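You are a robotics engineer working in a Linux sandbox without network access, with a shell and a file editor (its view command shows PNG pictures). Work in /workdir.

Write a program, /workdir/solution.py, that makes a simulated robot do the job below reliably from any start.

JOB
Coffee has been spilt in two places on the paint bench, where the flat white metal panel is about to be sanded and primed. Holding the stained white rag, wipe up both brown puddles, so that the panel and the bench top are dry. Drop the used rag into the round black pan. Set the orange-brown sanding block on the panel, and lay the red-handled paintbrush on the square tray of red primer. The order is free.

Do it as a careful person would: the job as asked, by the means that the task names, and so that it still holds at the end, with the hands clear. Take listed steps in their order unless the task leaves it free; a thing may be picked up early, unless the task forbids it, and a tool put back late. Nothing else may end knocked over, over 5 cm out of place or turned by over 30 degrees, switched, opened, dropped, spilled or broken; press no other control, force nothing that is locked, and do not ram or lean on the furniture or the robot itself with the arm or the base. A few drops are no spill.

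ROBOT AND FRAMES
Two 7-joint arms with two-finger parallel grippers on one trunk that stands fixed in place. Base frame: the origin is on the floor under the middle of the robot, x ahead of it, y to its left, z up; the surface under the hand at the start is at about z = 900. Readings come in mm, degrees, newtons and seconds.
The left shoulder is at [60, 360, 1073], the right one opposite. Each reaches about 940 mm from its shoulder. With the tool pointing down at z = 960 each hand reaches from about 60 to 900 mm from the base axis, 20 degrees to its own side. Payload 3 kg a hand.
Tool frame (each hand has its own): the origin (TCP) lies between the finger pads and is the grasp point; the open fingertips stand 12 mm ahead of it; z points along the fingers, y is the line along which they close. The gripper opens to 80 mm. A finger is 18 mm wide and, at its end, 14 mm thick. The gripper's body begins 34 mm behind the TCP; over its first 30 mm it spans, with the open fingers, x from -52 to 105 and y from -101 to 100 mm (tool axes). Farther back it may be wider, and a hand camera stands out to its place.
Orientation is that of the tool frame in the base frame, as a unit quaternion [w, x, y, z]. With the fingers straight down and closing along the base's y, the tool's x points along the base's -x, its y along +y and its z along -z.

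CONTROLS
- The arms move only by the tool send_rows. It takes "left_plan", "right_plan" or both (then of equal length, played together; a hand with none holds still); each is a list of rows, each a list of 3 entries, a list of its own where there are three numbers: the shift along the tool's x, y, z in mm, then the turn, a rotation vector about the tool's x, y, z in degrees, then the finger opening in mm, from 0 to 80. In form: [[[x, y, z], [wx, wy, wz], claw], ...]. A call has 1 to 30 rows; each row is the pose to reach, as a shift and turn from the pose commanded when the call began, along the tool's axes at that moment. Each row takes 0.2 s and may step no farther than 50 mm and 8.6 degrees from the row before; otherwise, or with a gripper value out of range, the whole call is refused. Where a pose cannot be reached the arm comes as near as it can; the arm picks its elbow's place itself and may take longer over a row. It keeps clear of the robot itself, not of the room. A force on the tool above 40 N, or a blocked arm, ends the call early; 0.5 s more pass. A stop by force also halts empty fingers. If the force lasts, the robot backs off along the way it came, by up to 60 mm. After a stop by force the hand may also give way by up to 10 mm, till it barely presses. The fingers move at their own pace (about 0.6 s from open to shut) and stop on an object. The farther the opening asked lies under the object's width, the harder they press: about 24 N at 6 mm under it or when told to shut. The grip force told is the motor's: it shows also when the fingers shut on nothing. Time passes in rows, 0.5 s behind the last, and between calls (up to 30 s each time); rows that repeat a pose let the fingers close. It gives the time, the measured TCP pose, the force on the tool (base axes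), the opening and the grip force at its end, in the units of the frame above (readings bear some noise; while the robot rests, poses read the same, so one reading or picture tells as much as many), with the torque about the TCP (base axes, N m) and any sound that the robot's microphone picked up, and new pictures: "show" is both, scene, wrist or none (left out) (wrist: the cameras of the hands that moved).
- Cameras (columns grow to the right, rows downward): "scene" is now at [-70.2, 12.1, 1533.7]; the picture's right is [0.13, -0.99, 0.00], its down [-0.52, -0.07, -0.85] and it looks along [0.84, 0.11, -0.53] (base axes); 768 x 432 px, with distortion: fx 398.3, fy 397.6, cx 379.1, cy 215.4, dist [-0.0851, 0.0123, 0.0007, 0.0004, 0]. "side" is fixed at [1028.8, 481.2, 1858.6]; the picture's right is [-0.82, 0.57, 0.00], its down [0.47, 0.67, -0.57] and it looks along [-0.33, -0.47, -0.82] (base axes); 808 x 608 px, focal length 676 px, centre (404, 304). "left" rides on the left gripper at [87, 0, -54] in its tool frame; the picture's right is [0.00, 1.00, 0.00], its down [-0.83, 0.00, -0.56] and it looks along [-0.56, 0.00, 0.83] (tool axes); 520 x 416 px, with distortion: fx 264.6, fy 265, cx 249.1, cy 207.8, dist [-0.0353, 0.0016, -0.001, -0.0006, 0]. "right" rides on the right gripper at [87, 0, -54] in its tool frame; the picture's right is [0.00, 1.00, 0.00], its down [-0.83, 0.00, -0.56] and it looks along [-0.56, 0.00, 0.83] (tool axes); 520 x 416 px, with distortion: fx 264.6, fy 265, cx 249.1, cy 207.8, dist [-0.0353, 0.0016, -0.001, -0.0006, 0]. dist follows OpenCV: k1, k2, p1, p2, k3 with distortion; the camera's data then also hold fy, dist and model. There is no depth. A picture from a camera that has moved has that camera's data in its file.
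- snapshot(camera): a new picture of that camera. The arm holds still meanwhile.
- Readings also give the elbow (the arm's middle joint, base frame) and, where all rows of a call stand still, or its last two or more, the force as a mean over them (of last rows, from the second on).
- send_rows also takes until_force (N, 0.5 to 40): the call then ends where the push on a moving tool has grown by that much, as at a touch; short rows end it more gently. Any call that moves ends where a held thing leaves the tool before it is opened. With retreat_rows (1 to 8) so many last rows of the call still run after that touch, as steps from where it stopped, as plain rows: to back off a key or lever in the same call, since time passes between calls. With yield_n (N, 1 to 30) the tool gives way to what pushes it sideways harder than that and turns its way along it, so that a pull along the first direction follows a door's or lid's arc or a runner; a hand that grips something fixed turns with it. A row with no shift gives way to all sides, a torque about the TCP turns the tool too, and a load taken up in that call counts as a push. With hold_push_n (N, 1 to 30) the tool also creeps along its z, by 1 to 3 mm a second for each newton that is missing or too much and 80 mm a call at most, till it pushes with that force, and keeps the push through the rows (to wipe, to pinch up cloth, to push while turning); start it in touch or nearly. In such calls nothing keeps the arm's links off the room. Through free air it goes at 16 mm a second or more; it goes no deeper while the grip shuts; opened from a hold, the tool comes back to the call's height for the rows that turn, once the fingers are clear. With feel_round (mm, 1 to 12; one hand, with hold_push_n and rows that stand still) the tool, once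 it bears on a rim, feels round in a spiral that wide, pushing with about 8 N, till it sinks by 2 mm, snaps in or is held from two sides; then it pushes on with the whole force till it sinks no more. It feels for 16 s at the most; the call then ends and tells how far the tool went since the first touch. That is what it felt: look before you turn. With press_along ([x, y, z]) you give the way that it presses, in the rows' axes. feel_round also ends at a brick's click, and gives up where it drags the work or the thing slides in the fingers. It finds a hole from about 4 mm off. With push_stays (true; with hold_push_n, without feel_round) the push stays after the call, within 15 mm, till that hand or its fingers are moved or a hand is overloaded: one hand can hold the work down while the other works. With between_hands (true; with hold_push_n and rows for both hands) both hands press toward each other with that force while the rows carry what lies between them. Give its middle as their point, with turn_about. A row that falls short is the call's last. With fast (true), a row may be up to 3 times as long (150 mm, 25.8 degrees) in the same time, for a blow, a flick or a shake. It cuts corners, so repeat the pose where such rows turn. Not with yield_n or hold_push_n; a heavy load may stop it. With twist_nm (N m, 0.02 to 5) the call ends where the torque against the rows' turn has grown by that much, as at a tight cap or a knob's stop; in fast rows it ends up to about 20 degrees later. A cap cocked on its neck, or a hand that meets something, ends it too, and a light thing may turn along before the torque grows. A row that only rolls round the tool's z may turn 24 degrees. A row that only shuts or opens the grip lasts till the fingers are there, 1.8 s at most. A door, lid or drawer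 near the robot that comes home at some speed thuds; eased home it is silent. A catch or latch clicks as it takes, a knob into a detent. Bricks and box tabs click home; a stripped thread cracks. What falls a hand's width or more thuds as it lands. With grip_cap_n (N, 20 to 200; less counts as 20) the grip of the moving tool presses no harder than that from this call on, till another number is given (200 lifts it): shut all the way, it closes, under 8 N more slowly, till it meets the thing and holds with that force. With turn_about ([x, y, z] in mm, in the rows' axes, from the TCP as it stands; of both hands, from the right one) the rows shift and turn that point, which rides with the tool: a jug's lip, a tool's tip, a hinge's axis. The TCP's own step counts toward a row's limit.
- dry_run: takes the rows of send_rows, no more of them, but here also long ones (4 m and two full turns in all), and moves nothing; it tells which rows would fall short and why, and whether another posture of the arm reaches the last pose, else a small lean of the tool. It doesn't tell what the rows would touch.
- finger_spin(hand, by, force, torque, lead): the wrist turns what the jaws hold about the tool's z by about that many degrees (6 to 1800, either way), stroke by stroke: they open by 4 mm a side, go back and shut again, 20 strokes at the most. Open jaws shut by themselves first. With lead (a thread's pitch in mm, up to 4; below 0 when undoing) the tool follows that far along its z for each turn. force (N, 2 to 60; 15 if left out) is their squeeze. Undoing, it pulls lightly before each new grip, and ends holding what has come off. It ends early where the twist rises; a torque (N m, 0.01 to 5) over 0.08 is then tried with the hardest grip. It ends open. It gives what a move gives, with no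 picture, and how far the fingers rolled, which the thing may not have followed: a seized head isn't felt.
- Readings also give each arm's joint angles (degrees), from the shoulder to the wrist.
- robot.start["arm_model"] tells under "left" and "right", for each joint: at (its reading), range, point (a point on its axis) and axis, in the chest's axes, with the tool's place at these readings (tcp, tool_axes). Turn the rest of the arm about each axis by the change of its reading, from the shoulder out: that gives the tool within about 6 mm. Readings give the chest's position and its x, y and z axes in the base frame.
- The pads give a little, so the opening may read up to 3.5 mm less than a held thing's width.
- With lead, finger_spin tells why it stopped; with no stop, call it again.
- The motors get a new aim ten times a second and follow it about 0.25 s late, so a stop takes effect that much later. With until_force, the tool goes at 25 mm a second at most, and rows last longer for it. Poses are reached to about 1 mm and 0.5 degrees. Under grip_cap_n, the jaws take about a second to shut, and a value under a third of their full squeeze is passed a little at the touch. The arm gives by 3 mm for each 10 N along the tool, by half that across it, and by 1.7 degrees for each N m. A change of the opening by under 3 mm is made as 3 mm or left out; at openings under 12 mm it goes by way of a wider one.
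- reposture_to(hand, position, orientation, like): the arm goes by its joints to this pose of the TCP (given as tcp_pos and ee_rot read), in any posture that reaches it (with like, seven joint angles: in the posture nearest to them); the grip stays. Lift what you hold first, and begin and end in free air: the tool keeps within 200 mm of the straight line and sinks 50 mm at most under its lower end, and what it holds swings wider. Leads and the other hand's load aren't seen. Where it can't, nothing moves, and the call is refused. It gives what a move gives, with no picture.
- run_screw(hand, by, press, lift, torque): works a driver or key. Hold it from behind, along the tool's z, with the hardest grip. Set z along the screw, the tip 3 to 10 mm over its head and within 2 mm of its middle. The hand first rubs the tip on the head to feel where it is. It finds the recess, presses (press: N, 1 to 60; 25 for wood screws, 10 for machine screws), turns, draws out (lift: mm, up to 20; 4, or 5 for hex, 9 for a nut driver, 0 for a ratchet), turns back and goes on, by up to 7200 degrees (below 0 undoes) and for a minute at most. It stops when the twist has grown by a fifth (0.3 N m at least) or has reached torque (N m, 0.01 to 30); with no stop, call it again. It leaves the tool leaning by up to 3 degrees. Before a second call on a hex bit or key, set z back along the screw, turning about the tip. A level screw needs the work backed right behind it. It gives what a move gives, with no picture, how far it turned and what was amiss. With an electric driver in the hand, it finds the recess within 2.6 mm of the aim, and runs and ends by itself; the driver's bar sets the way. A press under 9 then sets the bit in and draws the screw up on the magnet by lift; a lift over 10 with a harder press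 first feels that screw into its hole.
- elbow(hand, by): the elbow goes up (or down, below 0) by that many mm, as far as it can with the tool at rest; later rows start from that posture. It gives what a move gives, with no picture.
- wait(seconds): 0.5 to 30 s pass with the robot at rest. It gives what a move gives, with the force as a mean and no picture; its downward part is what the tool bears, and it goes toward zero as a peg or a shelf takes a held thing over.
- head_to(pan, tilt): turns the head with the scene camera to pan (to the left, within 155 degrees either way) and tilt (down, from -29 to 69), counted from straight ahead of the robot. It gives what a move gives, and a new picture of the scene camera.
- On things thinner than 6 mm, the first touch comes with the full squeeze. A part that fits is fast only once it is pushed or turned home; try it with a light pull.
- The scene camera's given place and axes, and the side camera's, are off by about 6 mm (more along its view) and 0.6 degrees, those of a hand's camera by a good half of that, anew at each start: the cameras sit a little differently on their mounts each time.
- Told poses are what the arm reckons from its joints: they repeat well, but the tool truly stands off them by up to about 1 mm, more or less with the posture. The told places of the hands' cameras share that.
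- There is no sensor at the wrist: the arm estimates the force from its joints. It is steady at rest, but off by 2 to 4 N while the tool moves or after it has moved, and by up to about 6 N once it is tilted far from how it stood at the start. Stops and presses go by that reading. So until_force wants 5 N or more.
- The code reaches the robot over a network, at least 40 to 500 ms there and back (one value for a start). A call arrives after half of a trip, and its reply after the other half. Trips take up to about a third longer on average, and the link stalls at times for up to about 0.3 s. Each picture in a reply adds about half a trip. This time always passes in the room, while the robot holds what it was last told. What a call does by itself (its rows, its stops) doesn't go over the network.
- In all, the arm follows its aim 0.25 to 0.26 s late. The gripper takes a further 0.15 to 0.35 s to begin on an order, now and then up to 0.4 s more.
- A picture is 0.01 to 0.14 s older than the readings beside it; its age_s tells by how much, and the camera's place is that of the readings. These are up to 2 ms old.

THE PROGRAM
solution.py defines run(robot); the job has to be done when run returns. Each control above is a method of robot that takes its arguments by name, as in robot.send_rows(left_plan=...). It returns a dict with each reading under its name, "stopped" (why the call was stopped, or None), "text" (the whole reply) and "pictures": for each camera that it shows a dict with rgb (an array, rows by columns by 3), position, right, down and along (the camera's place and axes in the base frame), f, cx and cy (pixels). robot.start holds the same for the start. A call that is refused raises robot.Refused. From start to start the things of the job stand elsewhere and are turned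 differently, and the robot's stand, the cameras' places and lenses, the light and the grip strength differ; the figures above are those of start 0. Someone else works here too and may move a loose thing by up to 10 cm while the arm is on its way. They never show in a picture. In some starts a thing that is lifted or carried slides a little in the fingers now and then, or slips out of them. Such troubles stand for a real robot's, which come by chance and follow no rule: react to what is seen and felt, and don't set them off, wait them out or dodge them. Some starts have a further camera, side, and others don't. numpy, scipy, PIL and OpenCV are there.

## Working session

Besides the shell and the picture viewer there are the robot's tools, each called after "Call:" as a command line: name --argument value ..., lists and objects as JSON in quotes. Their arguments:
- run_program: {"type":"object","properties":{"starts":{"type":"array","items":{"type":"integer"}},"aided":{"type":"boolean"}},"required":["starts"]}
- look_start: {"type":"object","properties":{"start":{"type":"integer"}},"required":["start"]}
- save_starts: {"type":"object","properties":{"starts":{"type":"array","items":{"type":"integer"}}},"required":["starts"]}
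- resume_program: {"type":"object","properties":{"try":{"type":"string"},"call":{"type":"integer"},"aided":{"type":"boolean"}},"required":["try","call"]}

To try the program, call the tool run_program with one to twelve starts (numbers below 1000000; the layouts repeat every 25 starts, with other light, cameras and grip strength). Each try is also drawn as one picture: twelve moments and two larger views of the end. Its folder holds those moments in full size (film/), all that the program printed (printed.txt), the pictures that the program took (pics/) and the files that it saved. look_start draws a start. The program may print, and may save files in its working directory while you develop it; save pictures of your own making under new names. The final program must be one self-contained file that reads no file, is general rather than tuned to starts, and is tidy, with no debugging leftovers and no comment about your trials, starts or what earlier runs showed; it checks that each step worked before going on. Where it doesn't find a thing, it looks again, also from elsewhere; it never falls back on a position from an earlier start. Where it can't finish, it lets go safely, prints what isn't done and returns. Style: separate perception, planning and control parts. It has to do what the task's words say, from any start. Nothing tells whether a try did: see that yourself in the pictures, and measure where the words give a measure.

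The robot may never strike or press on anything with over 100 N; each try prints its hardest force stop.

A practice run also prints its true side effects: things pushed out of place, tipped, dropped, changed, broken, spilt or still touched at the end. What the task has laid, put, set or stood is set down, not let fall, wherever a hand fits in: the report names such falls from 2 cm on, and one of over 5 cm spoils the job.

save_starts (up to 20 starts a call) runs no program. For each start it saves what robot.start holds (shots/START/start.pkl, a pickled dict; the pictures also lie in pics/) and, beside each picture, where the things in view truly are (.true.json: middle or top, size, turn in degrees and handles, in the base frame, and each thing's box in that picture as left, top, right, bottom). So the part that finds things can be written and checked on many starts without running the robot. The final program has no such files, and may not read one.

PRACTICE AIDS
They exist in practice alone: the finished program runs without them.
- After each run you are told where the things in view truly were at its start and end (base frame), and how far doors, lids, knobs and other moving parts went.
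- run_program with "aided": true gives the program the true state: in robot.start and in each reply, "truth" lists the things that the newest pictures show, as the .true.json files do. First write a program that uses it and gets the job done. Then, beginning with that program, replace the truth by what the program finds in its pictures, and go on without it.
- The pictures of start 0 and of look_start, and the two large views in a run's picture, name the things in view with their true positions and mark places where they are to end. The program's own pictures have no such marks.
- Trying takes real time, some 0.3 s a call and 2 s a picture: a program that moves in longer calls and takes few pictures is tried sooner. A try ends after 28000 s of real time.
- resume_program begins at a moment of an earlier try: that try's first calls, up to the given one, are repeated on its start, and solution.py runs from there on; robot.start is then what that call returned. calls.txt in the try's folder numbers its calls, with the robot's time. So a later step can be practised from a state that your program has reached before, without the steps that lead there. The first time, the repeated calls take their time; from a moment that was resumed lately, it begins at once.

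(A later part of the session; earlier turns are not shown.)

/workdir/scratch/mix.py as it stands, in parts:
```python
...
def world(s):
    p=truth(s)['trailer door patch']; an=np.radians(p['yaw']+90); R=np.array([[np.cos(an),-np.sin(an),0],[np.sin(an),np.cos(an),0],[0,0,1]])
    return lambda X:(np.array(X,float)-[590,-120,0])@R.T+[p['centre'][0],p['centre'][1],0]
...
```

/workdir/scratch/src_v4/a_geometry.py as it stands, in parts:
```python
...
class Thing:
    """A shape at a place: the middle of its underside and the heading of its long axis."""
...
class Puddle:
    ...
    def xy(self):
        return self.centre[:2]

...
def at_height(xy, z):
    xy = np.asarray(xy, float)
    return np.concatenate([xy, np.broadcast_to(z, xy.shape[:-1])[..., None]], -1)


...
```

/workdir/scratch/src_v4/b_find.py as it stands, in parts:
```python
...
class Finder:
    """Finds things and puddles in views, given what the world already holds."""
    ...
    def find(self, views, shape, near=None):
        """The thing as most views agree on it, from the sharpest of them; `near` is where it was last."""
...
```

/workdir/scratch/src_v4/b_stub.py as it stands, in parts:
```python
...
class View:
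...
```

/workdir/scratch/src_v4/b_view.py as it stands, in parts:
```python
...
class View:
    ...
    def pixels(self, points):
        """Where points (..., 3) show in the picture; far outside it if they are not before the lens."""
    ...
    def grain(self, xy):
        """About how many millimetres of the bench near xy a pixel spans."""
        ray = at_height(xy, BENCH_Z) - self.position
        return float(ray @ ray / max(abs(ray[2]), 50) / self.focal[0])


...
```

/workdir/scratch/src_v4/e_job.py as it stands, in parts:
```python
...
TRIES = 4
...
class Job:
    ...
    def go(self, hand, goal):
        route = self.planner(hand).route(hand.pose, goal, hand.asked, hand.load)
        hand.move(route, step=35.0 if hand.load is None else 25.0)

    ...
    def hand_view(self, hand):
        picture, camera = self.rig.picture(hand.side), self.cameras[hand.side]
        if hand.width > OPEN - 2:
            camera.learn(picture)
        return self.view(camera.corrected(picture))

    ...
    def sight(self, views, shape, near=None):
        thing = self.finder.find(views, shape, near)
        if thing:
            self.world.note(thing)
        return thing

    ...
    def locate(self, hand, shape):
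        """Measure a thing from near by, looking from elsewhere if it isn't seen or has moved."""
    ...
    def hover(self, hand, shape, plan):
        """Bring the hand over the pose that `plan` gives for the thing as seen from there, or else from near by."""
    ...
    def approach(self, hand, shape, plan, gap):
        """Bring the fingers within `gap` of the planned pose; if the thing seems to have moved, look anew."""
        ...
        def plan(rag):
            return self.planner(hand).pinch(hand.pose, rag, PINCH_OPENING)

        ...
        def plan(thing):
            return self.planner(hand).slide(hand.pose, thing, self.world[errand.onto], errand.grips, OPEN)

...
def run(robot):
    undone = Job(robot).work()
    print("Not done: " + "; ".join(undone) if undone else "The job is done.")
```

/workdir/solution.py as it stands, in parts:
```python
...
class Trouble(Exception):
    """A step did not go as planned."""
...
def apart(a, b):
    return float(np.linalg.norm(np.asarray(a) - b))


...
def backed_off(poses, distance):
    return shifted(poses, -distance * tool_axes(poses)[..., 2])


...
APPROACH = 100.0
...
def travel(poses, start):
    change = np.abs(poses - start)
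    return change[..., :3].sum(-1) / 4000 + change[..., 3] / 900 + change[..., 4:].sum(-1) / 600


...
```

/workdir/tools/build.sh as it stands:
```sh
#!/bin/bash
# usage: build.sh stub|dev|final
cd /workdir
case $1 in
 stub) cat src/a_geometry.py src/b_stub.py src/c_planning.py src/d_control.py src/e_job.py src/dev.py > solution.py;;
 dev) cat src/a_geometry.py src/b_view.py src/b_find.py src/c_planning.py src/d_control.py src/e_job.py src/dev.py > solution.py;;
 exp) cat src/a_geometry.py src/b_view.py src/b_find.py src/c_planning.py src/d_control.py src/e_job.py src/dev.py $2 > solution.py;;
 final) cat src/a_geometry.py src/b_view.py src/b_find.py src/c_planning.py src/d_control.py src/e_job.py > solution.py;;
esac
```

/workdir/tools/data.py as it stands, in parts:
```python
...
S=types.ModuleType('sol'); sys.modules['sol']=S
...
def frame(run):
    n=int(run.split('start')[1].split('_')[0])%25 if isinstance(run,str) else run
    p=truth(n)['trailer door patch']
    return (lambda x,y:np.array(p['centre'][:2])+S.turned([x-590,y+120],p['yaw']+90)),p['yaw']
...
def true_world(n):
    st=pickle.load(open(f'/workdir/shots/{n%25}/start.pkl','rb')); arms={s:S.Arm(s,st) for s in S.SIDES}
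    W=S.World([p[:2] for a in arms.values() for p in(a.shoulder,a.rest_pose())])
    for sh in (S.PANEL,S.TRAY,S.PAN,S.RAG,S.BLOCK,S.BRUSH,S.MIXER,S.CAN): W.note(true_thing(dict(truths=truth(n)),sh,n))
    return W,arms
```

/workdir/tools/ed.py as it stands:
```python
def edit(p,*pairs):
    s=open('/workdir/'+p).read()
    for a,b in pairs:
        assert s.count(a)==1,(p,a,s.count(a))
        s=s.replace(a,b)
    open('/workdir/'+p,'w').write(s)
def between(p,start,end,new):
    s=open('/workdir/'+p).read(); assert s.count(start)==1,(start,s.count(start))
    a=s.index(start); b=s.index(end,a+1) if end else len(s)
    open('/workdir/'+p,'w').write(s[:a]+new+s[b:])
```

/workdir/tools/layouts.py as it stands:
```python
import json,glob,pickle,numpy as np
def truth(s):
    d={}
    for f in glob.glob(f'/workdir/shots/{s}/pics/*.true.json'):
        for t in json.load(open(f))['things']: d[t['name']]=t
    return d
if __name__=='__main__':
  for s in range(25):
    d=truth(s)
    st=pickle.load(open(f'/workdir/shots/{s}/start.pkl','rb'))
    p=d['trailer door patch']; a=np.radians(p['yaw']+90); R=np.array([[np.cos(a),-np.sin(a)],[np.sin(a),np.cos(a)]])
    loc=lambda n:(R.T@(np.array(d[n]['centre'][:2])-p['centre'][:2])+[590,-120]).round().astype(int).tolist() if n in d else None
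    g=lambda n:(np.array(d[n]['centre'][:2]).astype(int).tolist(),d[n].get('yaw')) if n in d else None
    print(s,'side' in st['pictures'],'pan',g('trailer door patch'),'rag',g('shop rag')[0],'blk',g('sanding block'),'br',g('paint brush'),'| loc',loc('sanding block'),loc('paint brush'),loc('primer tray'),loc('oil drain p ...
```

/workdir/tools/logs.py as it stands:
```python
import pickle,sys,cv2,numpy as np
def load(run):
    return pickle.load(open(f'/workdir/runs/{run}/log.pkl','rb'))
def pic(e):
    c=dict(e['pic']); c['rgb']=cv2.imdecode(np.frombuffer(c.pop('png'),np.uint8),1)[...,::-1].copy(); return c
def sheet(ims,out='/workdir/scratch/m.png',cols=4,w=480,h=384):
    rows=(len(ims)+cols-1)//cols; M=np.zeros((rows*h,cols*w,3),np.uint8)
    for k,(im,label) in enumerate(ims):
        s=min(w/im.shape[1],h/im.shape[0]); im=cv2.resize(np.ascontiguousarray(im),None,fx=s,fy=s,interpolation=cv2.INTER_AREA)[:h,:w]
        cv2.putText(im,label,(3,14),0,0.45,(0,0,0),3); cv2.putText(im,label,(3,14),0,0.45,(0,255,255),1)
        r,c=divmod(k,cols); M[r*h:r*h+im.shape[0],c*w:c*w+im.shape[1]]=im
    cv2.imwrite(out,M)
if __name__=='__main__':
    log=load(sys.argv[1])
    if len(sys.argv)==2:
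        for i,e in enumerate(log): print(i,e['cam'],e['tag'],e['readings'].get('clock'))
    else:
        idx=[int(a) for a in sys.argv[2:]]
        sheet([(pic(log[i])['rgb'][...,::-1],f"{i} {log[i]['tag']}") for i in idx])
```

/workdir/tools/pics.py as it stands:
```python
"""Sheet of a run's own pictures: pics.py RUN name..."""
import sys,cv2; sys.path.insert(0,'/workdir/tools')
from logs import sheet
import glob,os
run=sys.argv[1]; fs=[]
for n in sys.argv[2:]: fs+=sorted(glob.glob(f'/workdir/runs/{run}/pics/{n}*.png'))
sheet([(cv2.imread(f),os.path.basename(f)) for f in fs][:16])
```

View /workdir/scratch/ends032.png

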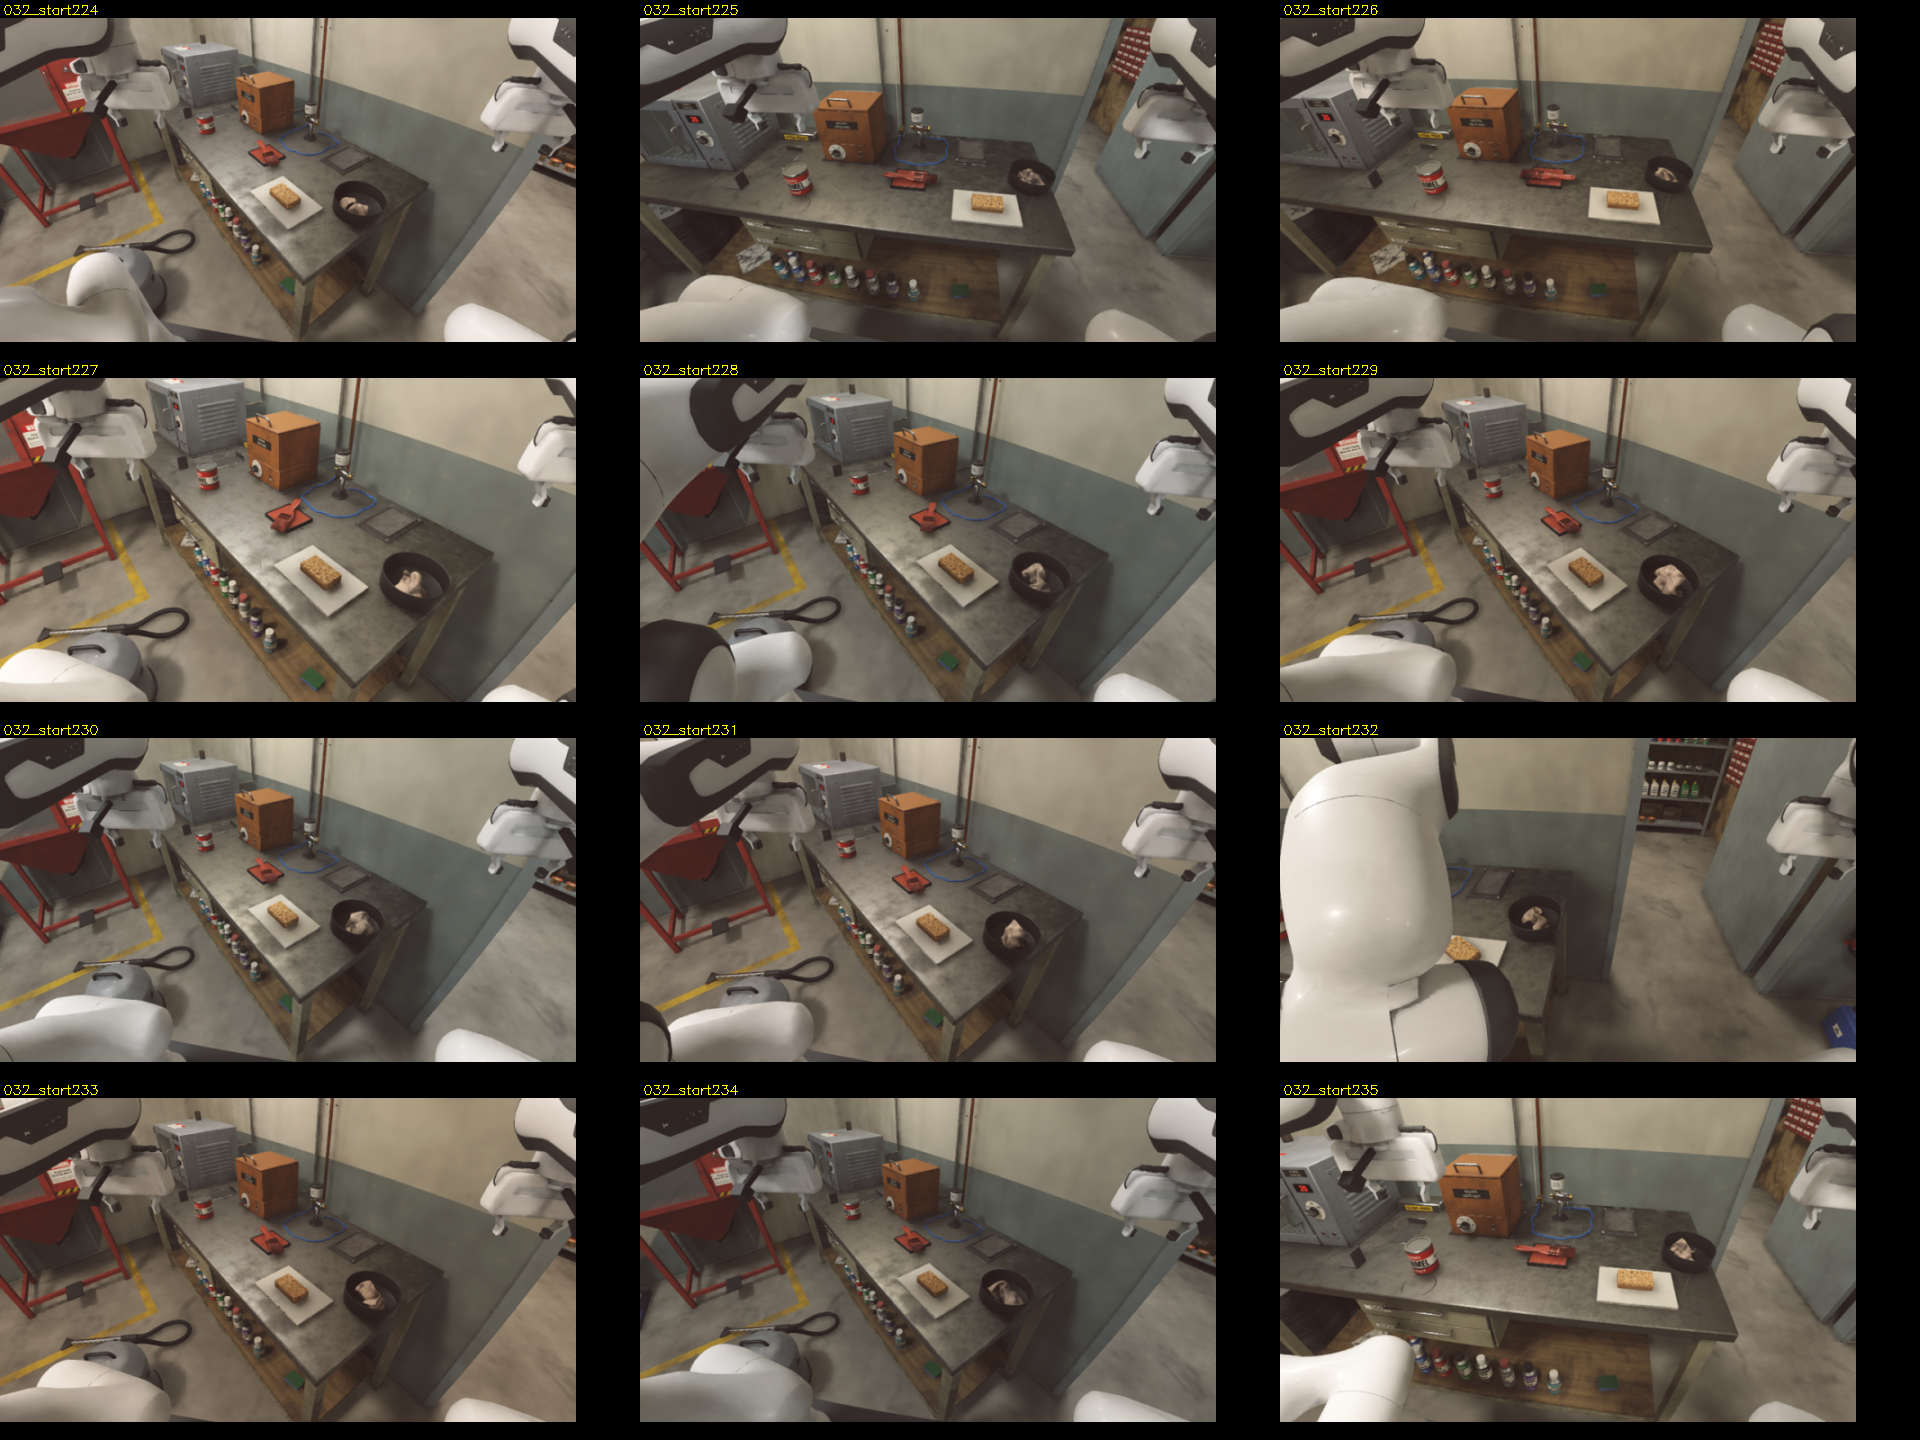

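```bash
cd /workdir && export OMP_NUM_THREADS=1 && cat > tools/dry.py <<'EOF'
"""Bench seen from above before and after wiping, rectified from the hand/scene pictures: dry.py RUNNO"""
import sys,json; sys.path.insert(0,'/workdir/tools')
from data import *
ims=[]
for d in sorted(glob.glob(f'/workdir/runs/{sys.argv[1]}_start*')):
    n=int(d.split('start')[1])%25; loc,yaw=frame(n)
    X,Y=np.meshgrid(np.arange(440,960,1.5),np.arange(160,-300,-1.5),indexing='ij')
    o=loc(0,0); ex=loc(1,0)-o; ey=loc(0,1)-o
    P=S.at_height(o+X[::-1,:,None]*ex+Y[...,None]*ey,905.)
    fs=sorted(glob.glob(d+'/pics/*_scene.png'))
    k=0 if n==7 else 2
    for f,label in((fs[1+k],'before'),(fs[4+k],'after')):
        c=json.load(open(f[:-4]+'.json')); c['rgb']=cv2.imread(f)[...,::-1].copy(); v=S.View(c,[])
        ims.append((cv2.remap(c['rgb'][...,::-1].copy(),v.pixels(P).astype(np.float32),None,cv2.INTER_CUBIC),f'{os.path.basename(d)[9:]} {label}'))
sheet(ims,out='/workdir/scratch/dry.png',cols=6,w=307,h=347)
EOF
python3 tools/dry.py 032; python3 tools/pics.py 032_start235 014 016 019 021 024 029 031 033 159 163 165 167 170 172 174 178; cp scratch/m.png scratch/m235.png; python3 tools/pics.py 032_start228 127 129 133 136 140 142 144 146 149 151 154 158 160 162 165 168
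```

```text
(no output)
```

View /workdir/scratch/dry.png

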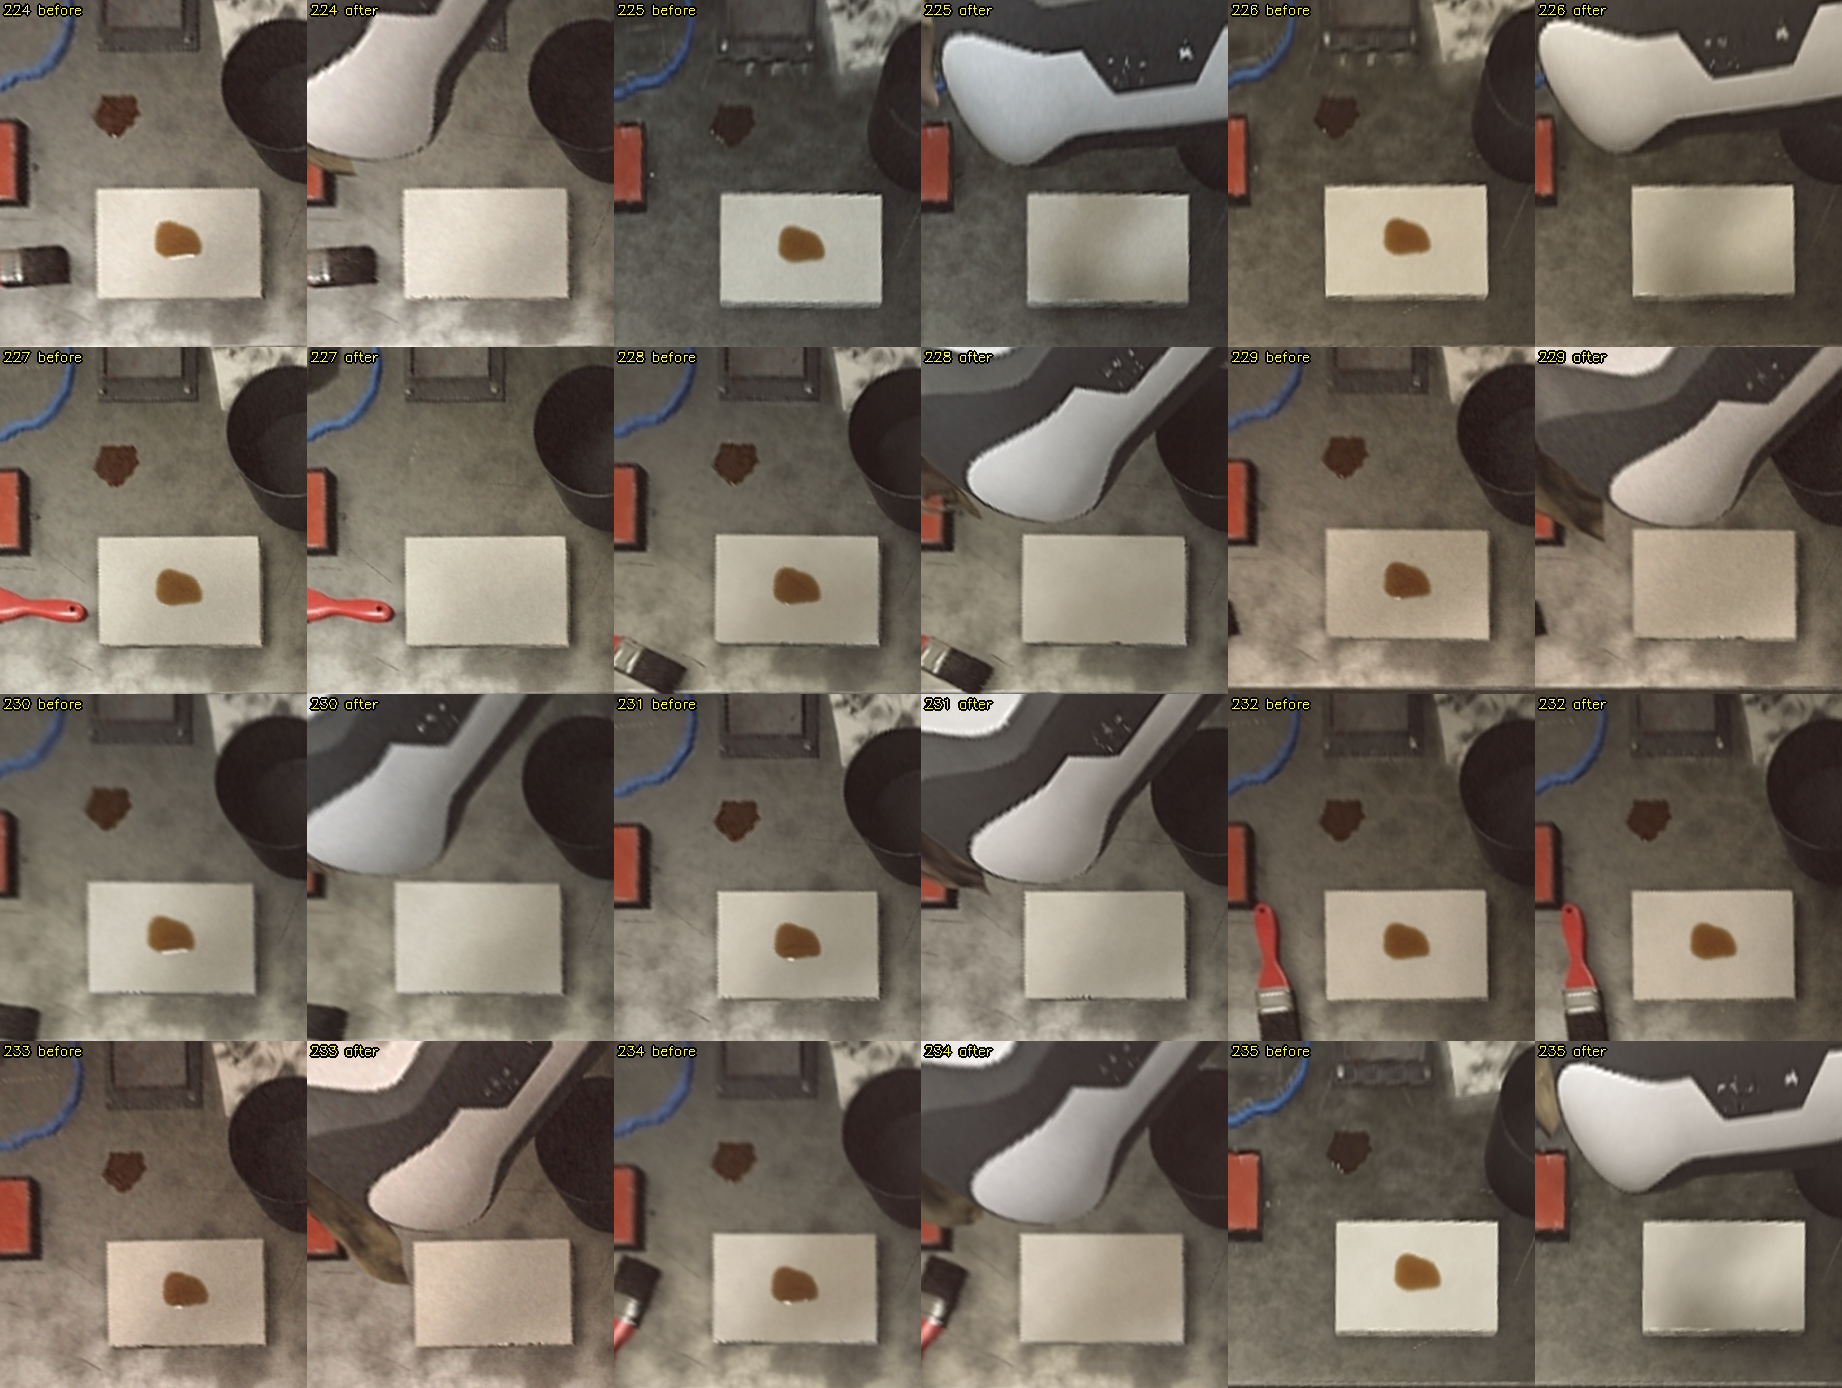

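View /workdir/scratch/m235.png

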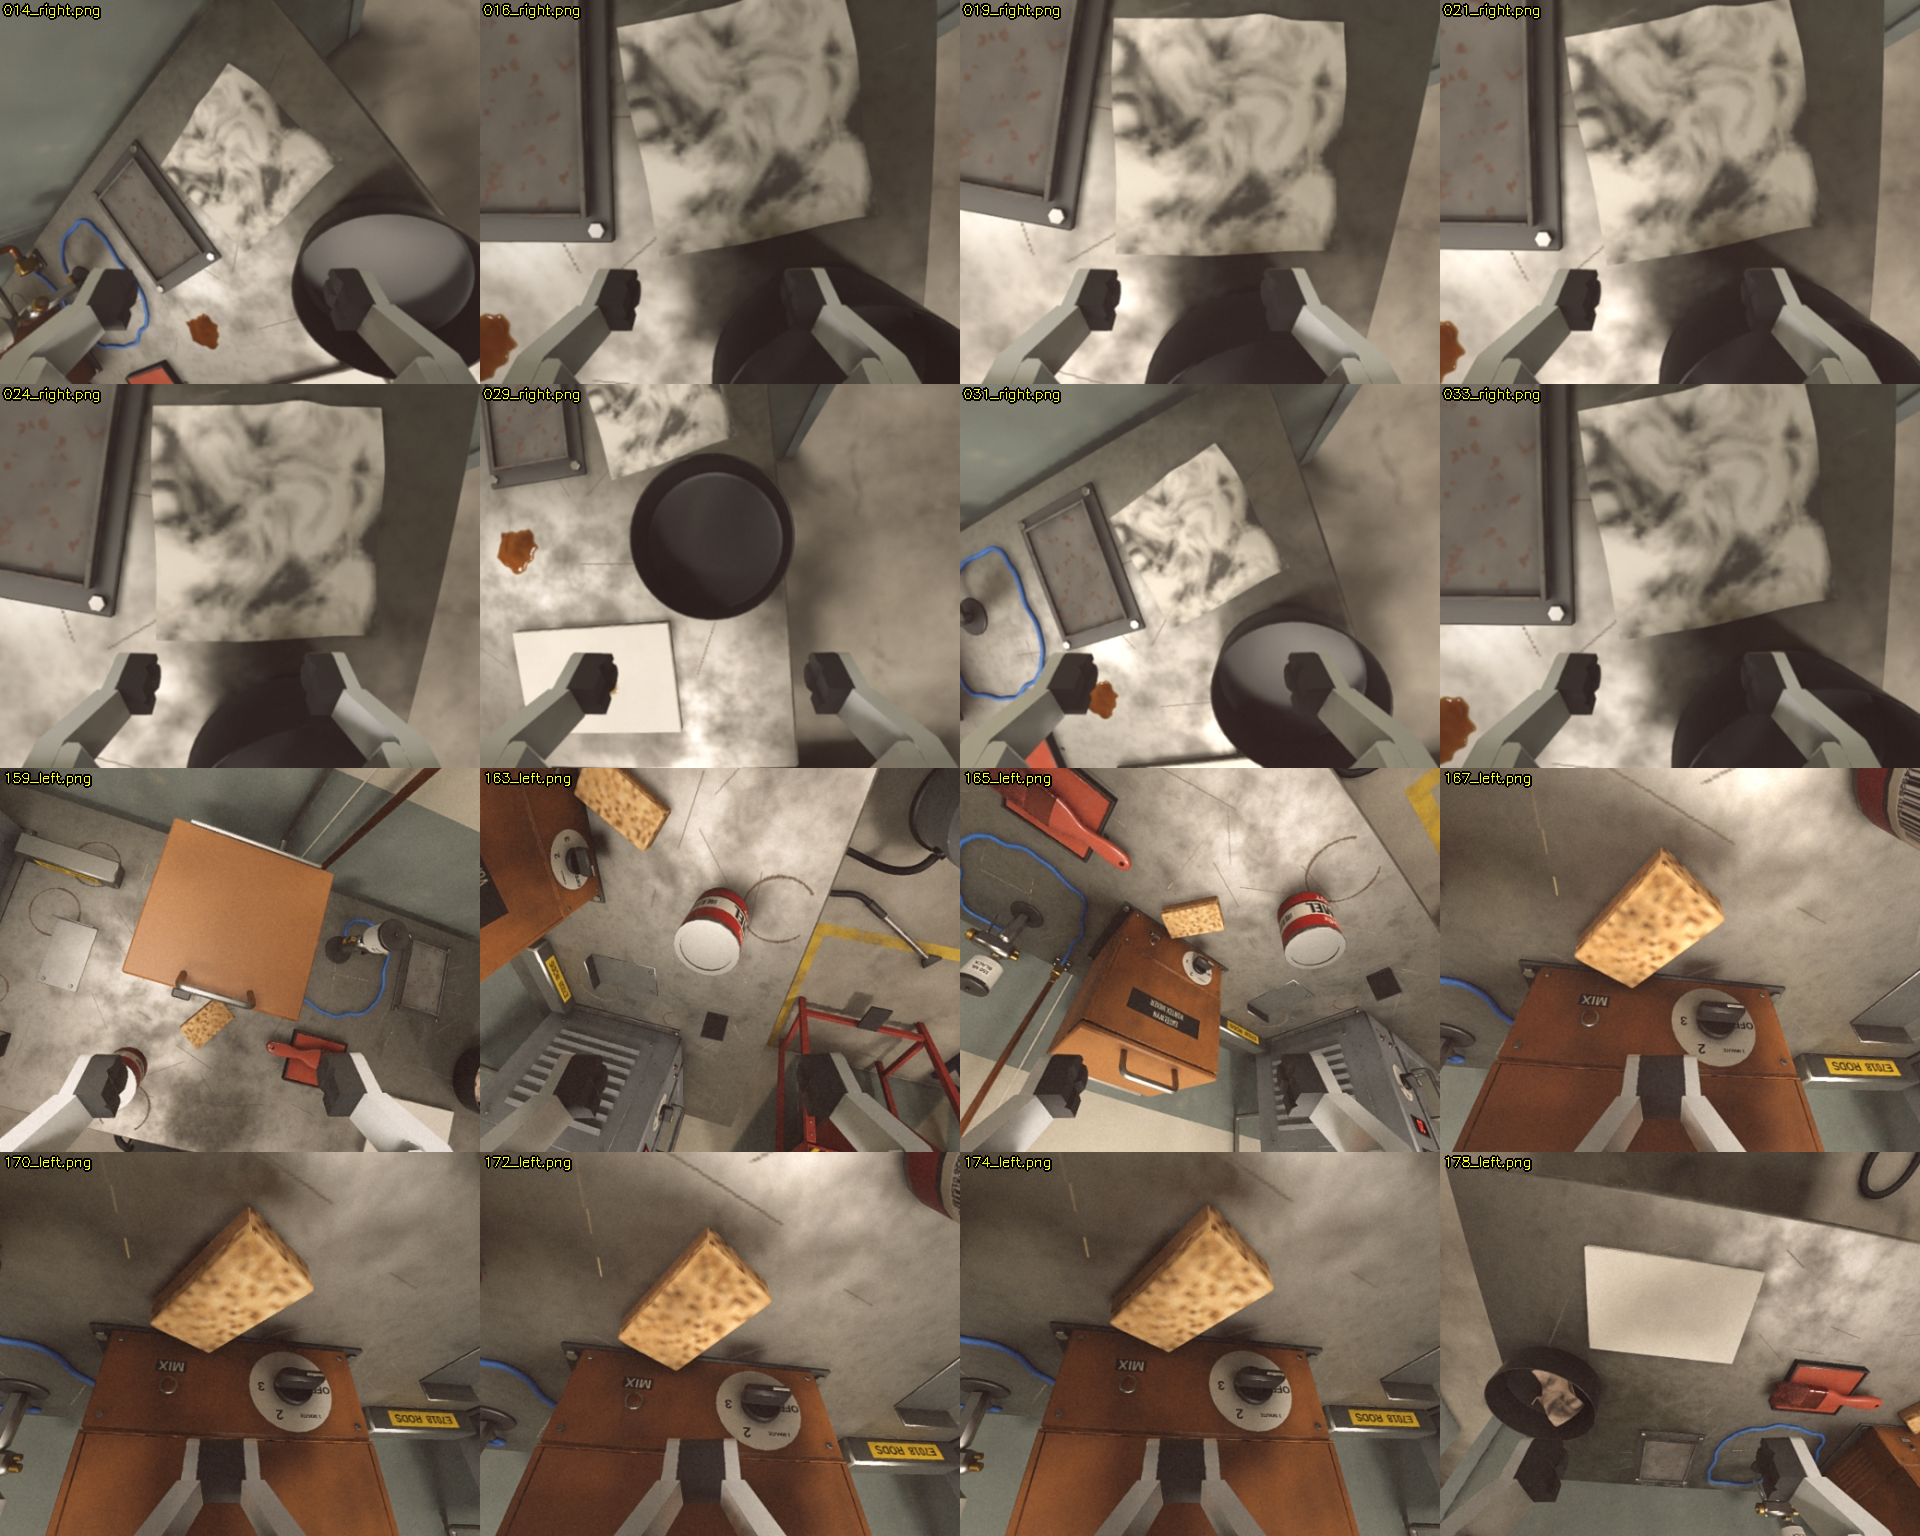

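View /workdir/scratch/m.png

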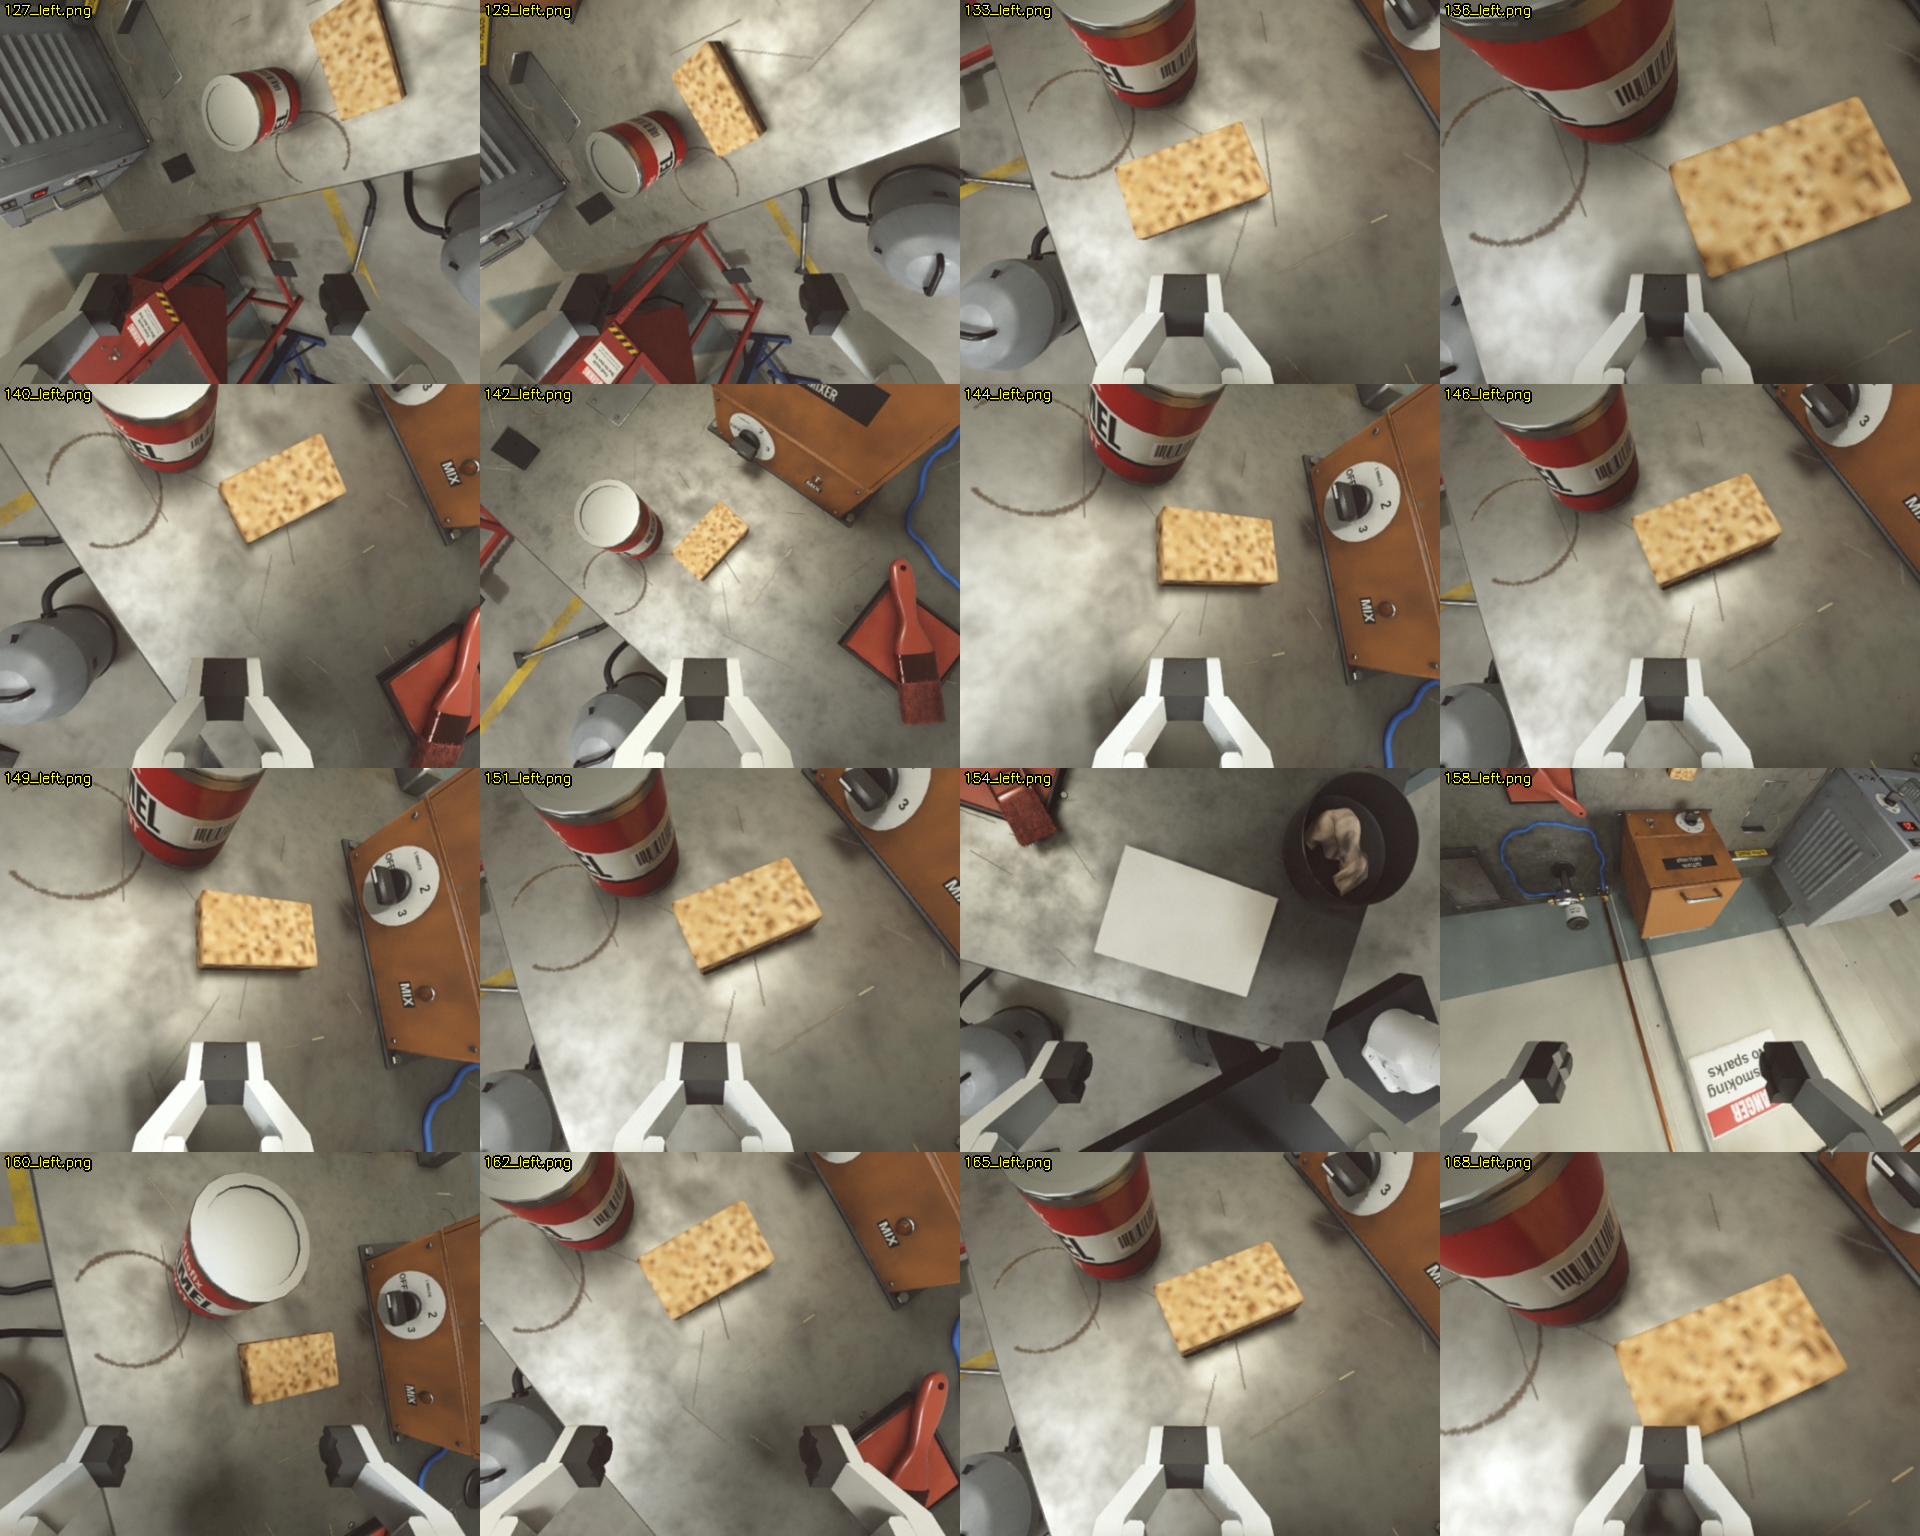

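```bash
cd /workdir && export OMP_NUM_THREADS=1 && cat > tools/dry.py <<'EOF'
"""The two puddles' places from above, before wiping and in the last hand picture that shows both: dry.py RUNNO"""
import sys,json; sys.path.insert(0,'/workdir/tools')
from data import *
def get(f):
    c=json.load(open(f[:-4]+'.json')); c['rgb']=cv2.imread(f)[...,::-1].copy(); return c
ims=[]
for d in sorted(glob.glob(f'/workdir/runs/{sys.argv[1]}_start*')):
    n=int(d.split('start')[1])%25; loc,yaw=frame(n); o=loc(0,0); ex=loc(1,0)-o; ey=loc(0,1)-o
    fs=sorted(glob.glob(d+'/pics/*_left.png')+glob.glob(d+'/pics/*_right.png'))
    scenes=sorted(int(os.path.basename(f)[:3]) for f in glob.glob(d+'/pics/*_scene.png'))
    surveys=[a for a,b,c in zip(scenes,scenes[1:],scenes[2:]) if c==a+2]
    for label,(cx,cy,z),lo,hi in(('panel',(590,-120,912.),surveys[-1],scenes[-1]),('bench',(785,-25,900.),surveys[-1],999)):
        X,Y=np.meshgrid(np.arange(cx+110,cx-110,-1.),np.arange(cy+140,cy-140,-1.),indexing='ij'); P=S.at_height(o+X[...,None]*ex+Y[...,None]*ey,z)
        best=None
        for f in fs:
            if not lo<int(os.path.basename(f)[:3])<hi: continue
            c=get(f); v=S.View(c,[]); px=v.pixels(P[50:170:10,80:200:10])
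            if px[...,0].min()>0 and px[...,0].max()<520 and px[...,1].min()>0 and px[...,1].max()<275:
                g=v.grain(P[110,140,:2])
                if best is None or g<best[0]: best=g,c,v,f
        if best: ims.append((cv2.remap(best[1]['rgb'][...,::-1].copy(),best[2].pixels(P).astype(np.float32),None,cv2.INTER_CUBIC),f'{os.path.basename(d)[9:]} {label} {os.path.basename(best[3])[:3]}'))
        else: ims.append((np.zeros((220,280,3),np.uint8),f'{os.path.basename(d)[9:]} {label} none'))
sheet(ims,out='/workdir/scratch/dry.png',cols=6,w=284,h=224)
EOF
python3 tools/dry.py 032; cat > scratch/p235.py <<'EOF'
import sys,json; sys.path.insert(0,'/workdir/tools')
from data import *
for run,shape,ids,side,xy in(('032_start235',S.RAG,(16,19,21,24,33),'right',None),('032_start235',S.BLOCK,(167,170,172,174),'left',None),('032_start228',S.BLOCK,(144,146,149,151,162,165),'left',[990,390])):
    W,arms=true_world(int(run[-3:])%25); F=S.Finder(W,[a.shoulder[:2] for a in arms.values()]); t=W[shape]
    if xy: t=S.Thing(shape,np.array(xy,float),t.yaw)
    for i in ids:
        f=f'/workdir/runs/{run}/pics/{i:03d}_{side}'; c=json.load(open(f+'.json')); c['rgb']=cv2.imread(f+'.png')[...,::-1].copy()
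        s=F.find([S.View(c,[])],shape,t); print(run,i,s and (s.xy.round(1),round(s.yaw,1))); t=s or t
EOF
python3 scratch/p235.py
```

```text
032_start235 16 (array([ 970., -242.]), -83.9)
032_start235 19 (array([ 972., -245.]), -81.6)
032_start235 21 (array([ 970., -242.]), -83.9)
032_start235 24 (array([ 976., -245.]), -81.1)
032_start235 33 (array([ 968., -246.]), -80.6)
032_start235 167 (array([741., 457.]), 146.0)
032_start235 170 (array([742., 458.]), 146.9)
032_start235 172 (array([745., 454.]), 146.9)
032_start235 174 (array([742., 459.]), 146.9)
032_start228 144 (array([1017.,  383.]), -48.1)
032_start228 146 (array([1017.,  384.]), -49.0)
032_start228 149 (array([1016.,  382.]), -48.1)
032_start228 151 (array([1017.,  384.]), -49.0)
032_start228 162 (array([1017.,  384.]), -48.1)
032_start228 165 (array([1017.,  384.]), -49.0)
```

View /workdir/scratch/dry.png

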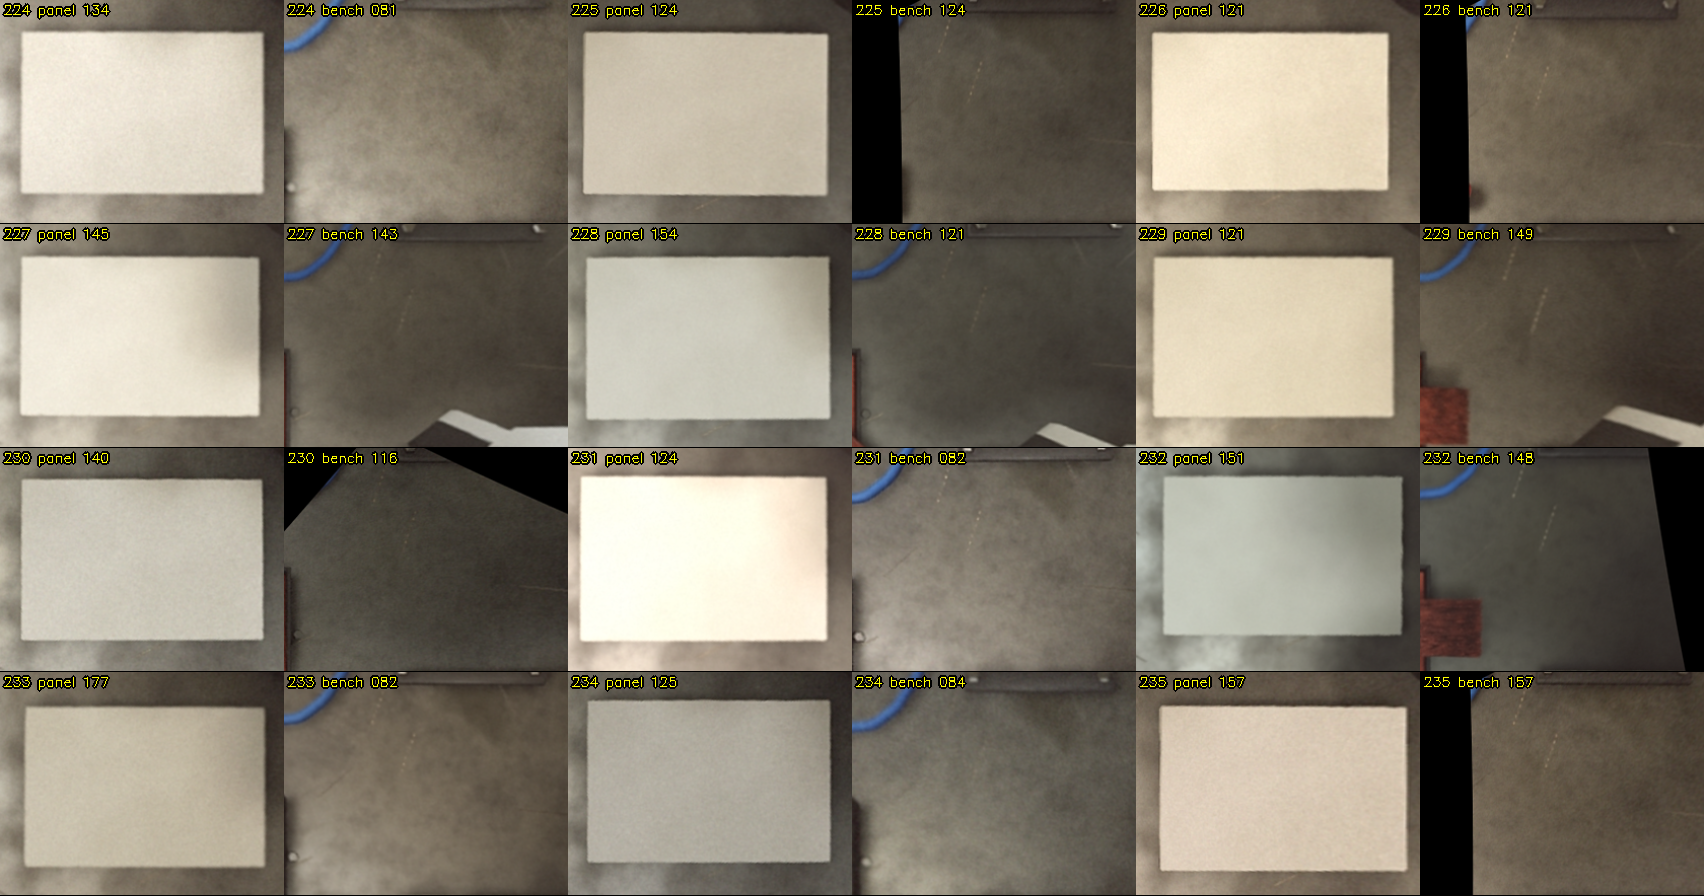

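```bash
cd /workdir && PYTHONPATH=tools python3 - <<'EOF'
from ed import *
between('src/e_job.py','    def hover(self','    def approach(self','''    def hover(self, hand, shape, plan):
        """Bring the hand over the pose that `plan` gives for the thing, till a new look bears the plan out."""
        thing, steady = self.world[shape], False
        pose, outcome = plan(thing)
        for tolerance in np.linspace(0, 9, TRIES):
            self.go(hand, backed_off(pose, APPROACH))
            view = self.hand_view(hand)
            seen = self.sight([view], shape, thing)
            if steady and (not seen or apart(seen.xy, thing.xy) < tolerance):
                return pose, outcome, view
            last, thing = thing, seen or self.locate(hand, shape)
            steady = apart(thing.xy, last.xy) < 20
            pose, outcome = plan(thing)
            if travel(backed_off(pose, APPROACH), hand.pose) < 0.022:
                return pose, outcome, view
        raise Trouble(f"the {shape.name} does not stay in place")

''')
EOF
tools/build.sh final && python3 tools/lint.py; diff scratch/final_v4.py solution.py; cp solution.py scratch/final_v5.py
```

```text
unused __getitem__ 886
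unused __contains__ 891
1977 lines
1656c1656
<         """Bring the hand over the pose that `plan` gives for the thing as seen from there, or else from near by."""
---
>         """Bring the hand over the pose that `plan` gives for the thing, till a new look bears the plan out."""
1659c1659
<         for _ in range(TRIES):
---
>         for tolerance in np.linspace(0, 9, TRIES):
1663c1663
<             if steady and not seen:
---
>             if steady and (not seen or apart(seen.xy, thing.xy) < tolerance):
1666c1666
<             steady = not seen and apart(thing.xy, last.xy) < 20
---
>             steady = apart(thing.xy, last.xy) < 20
```

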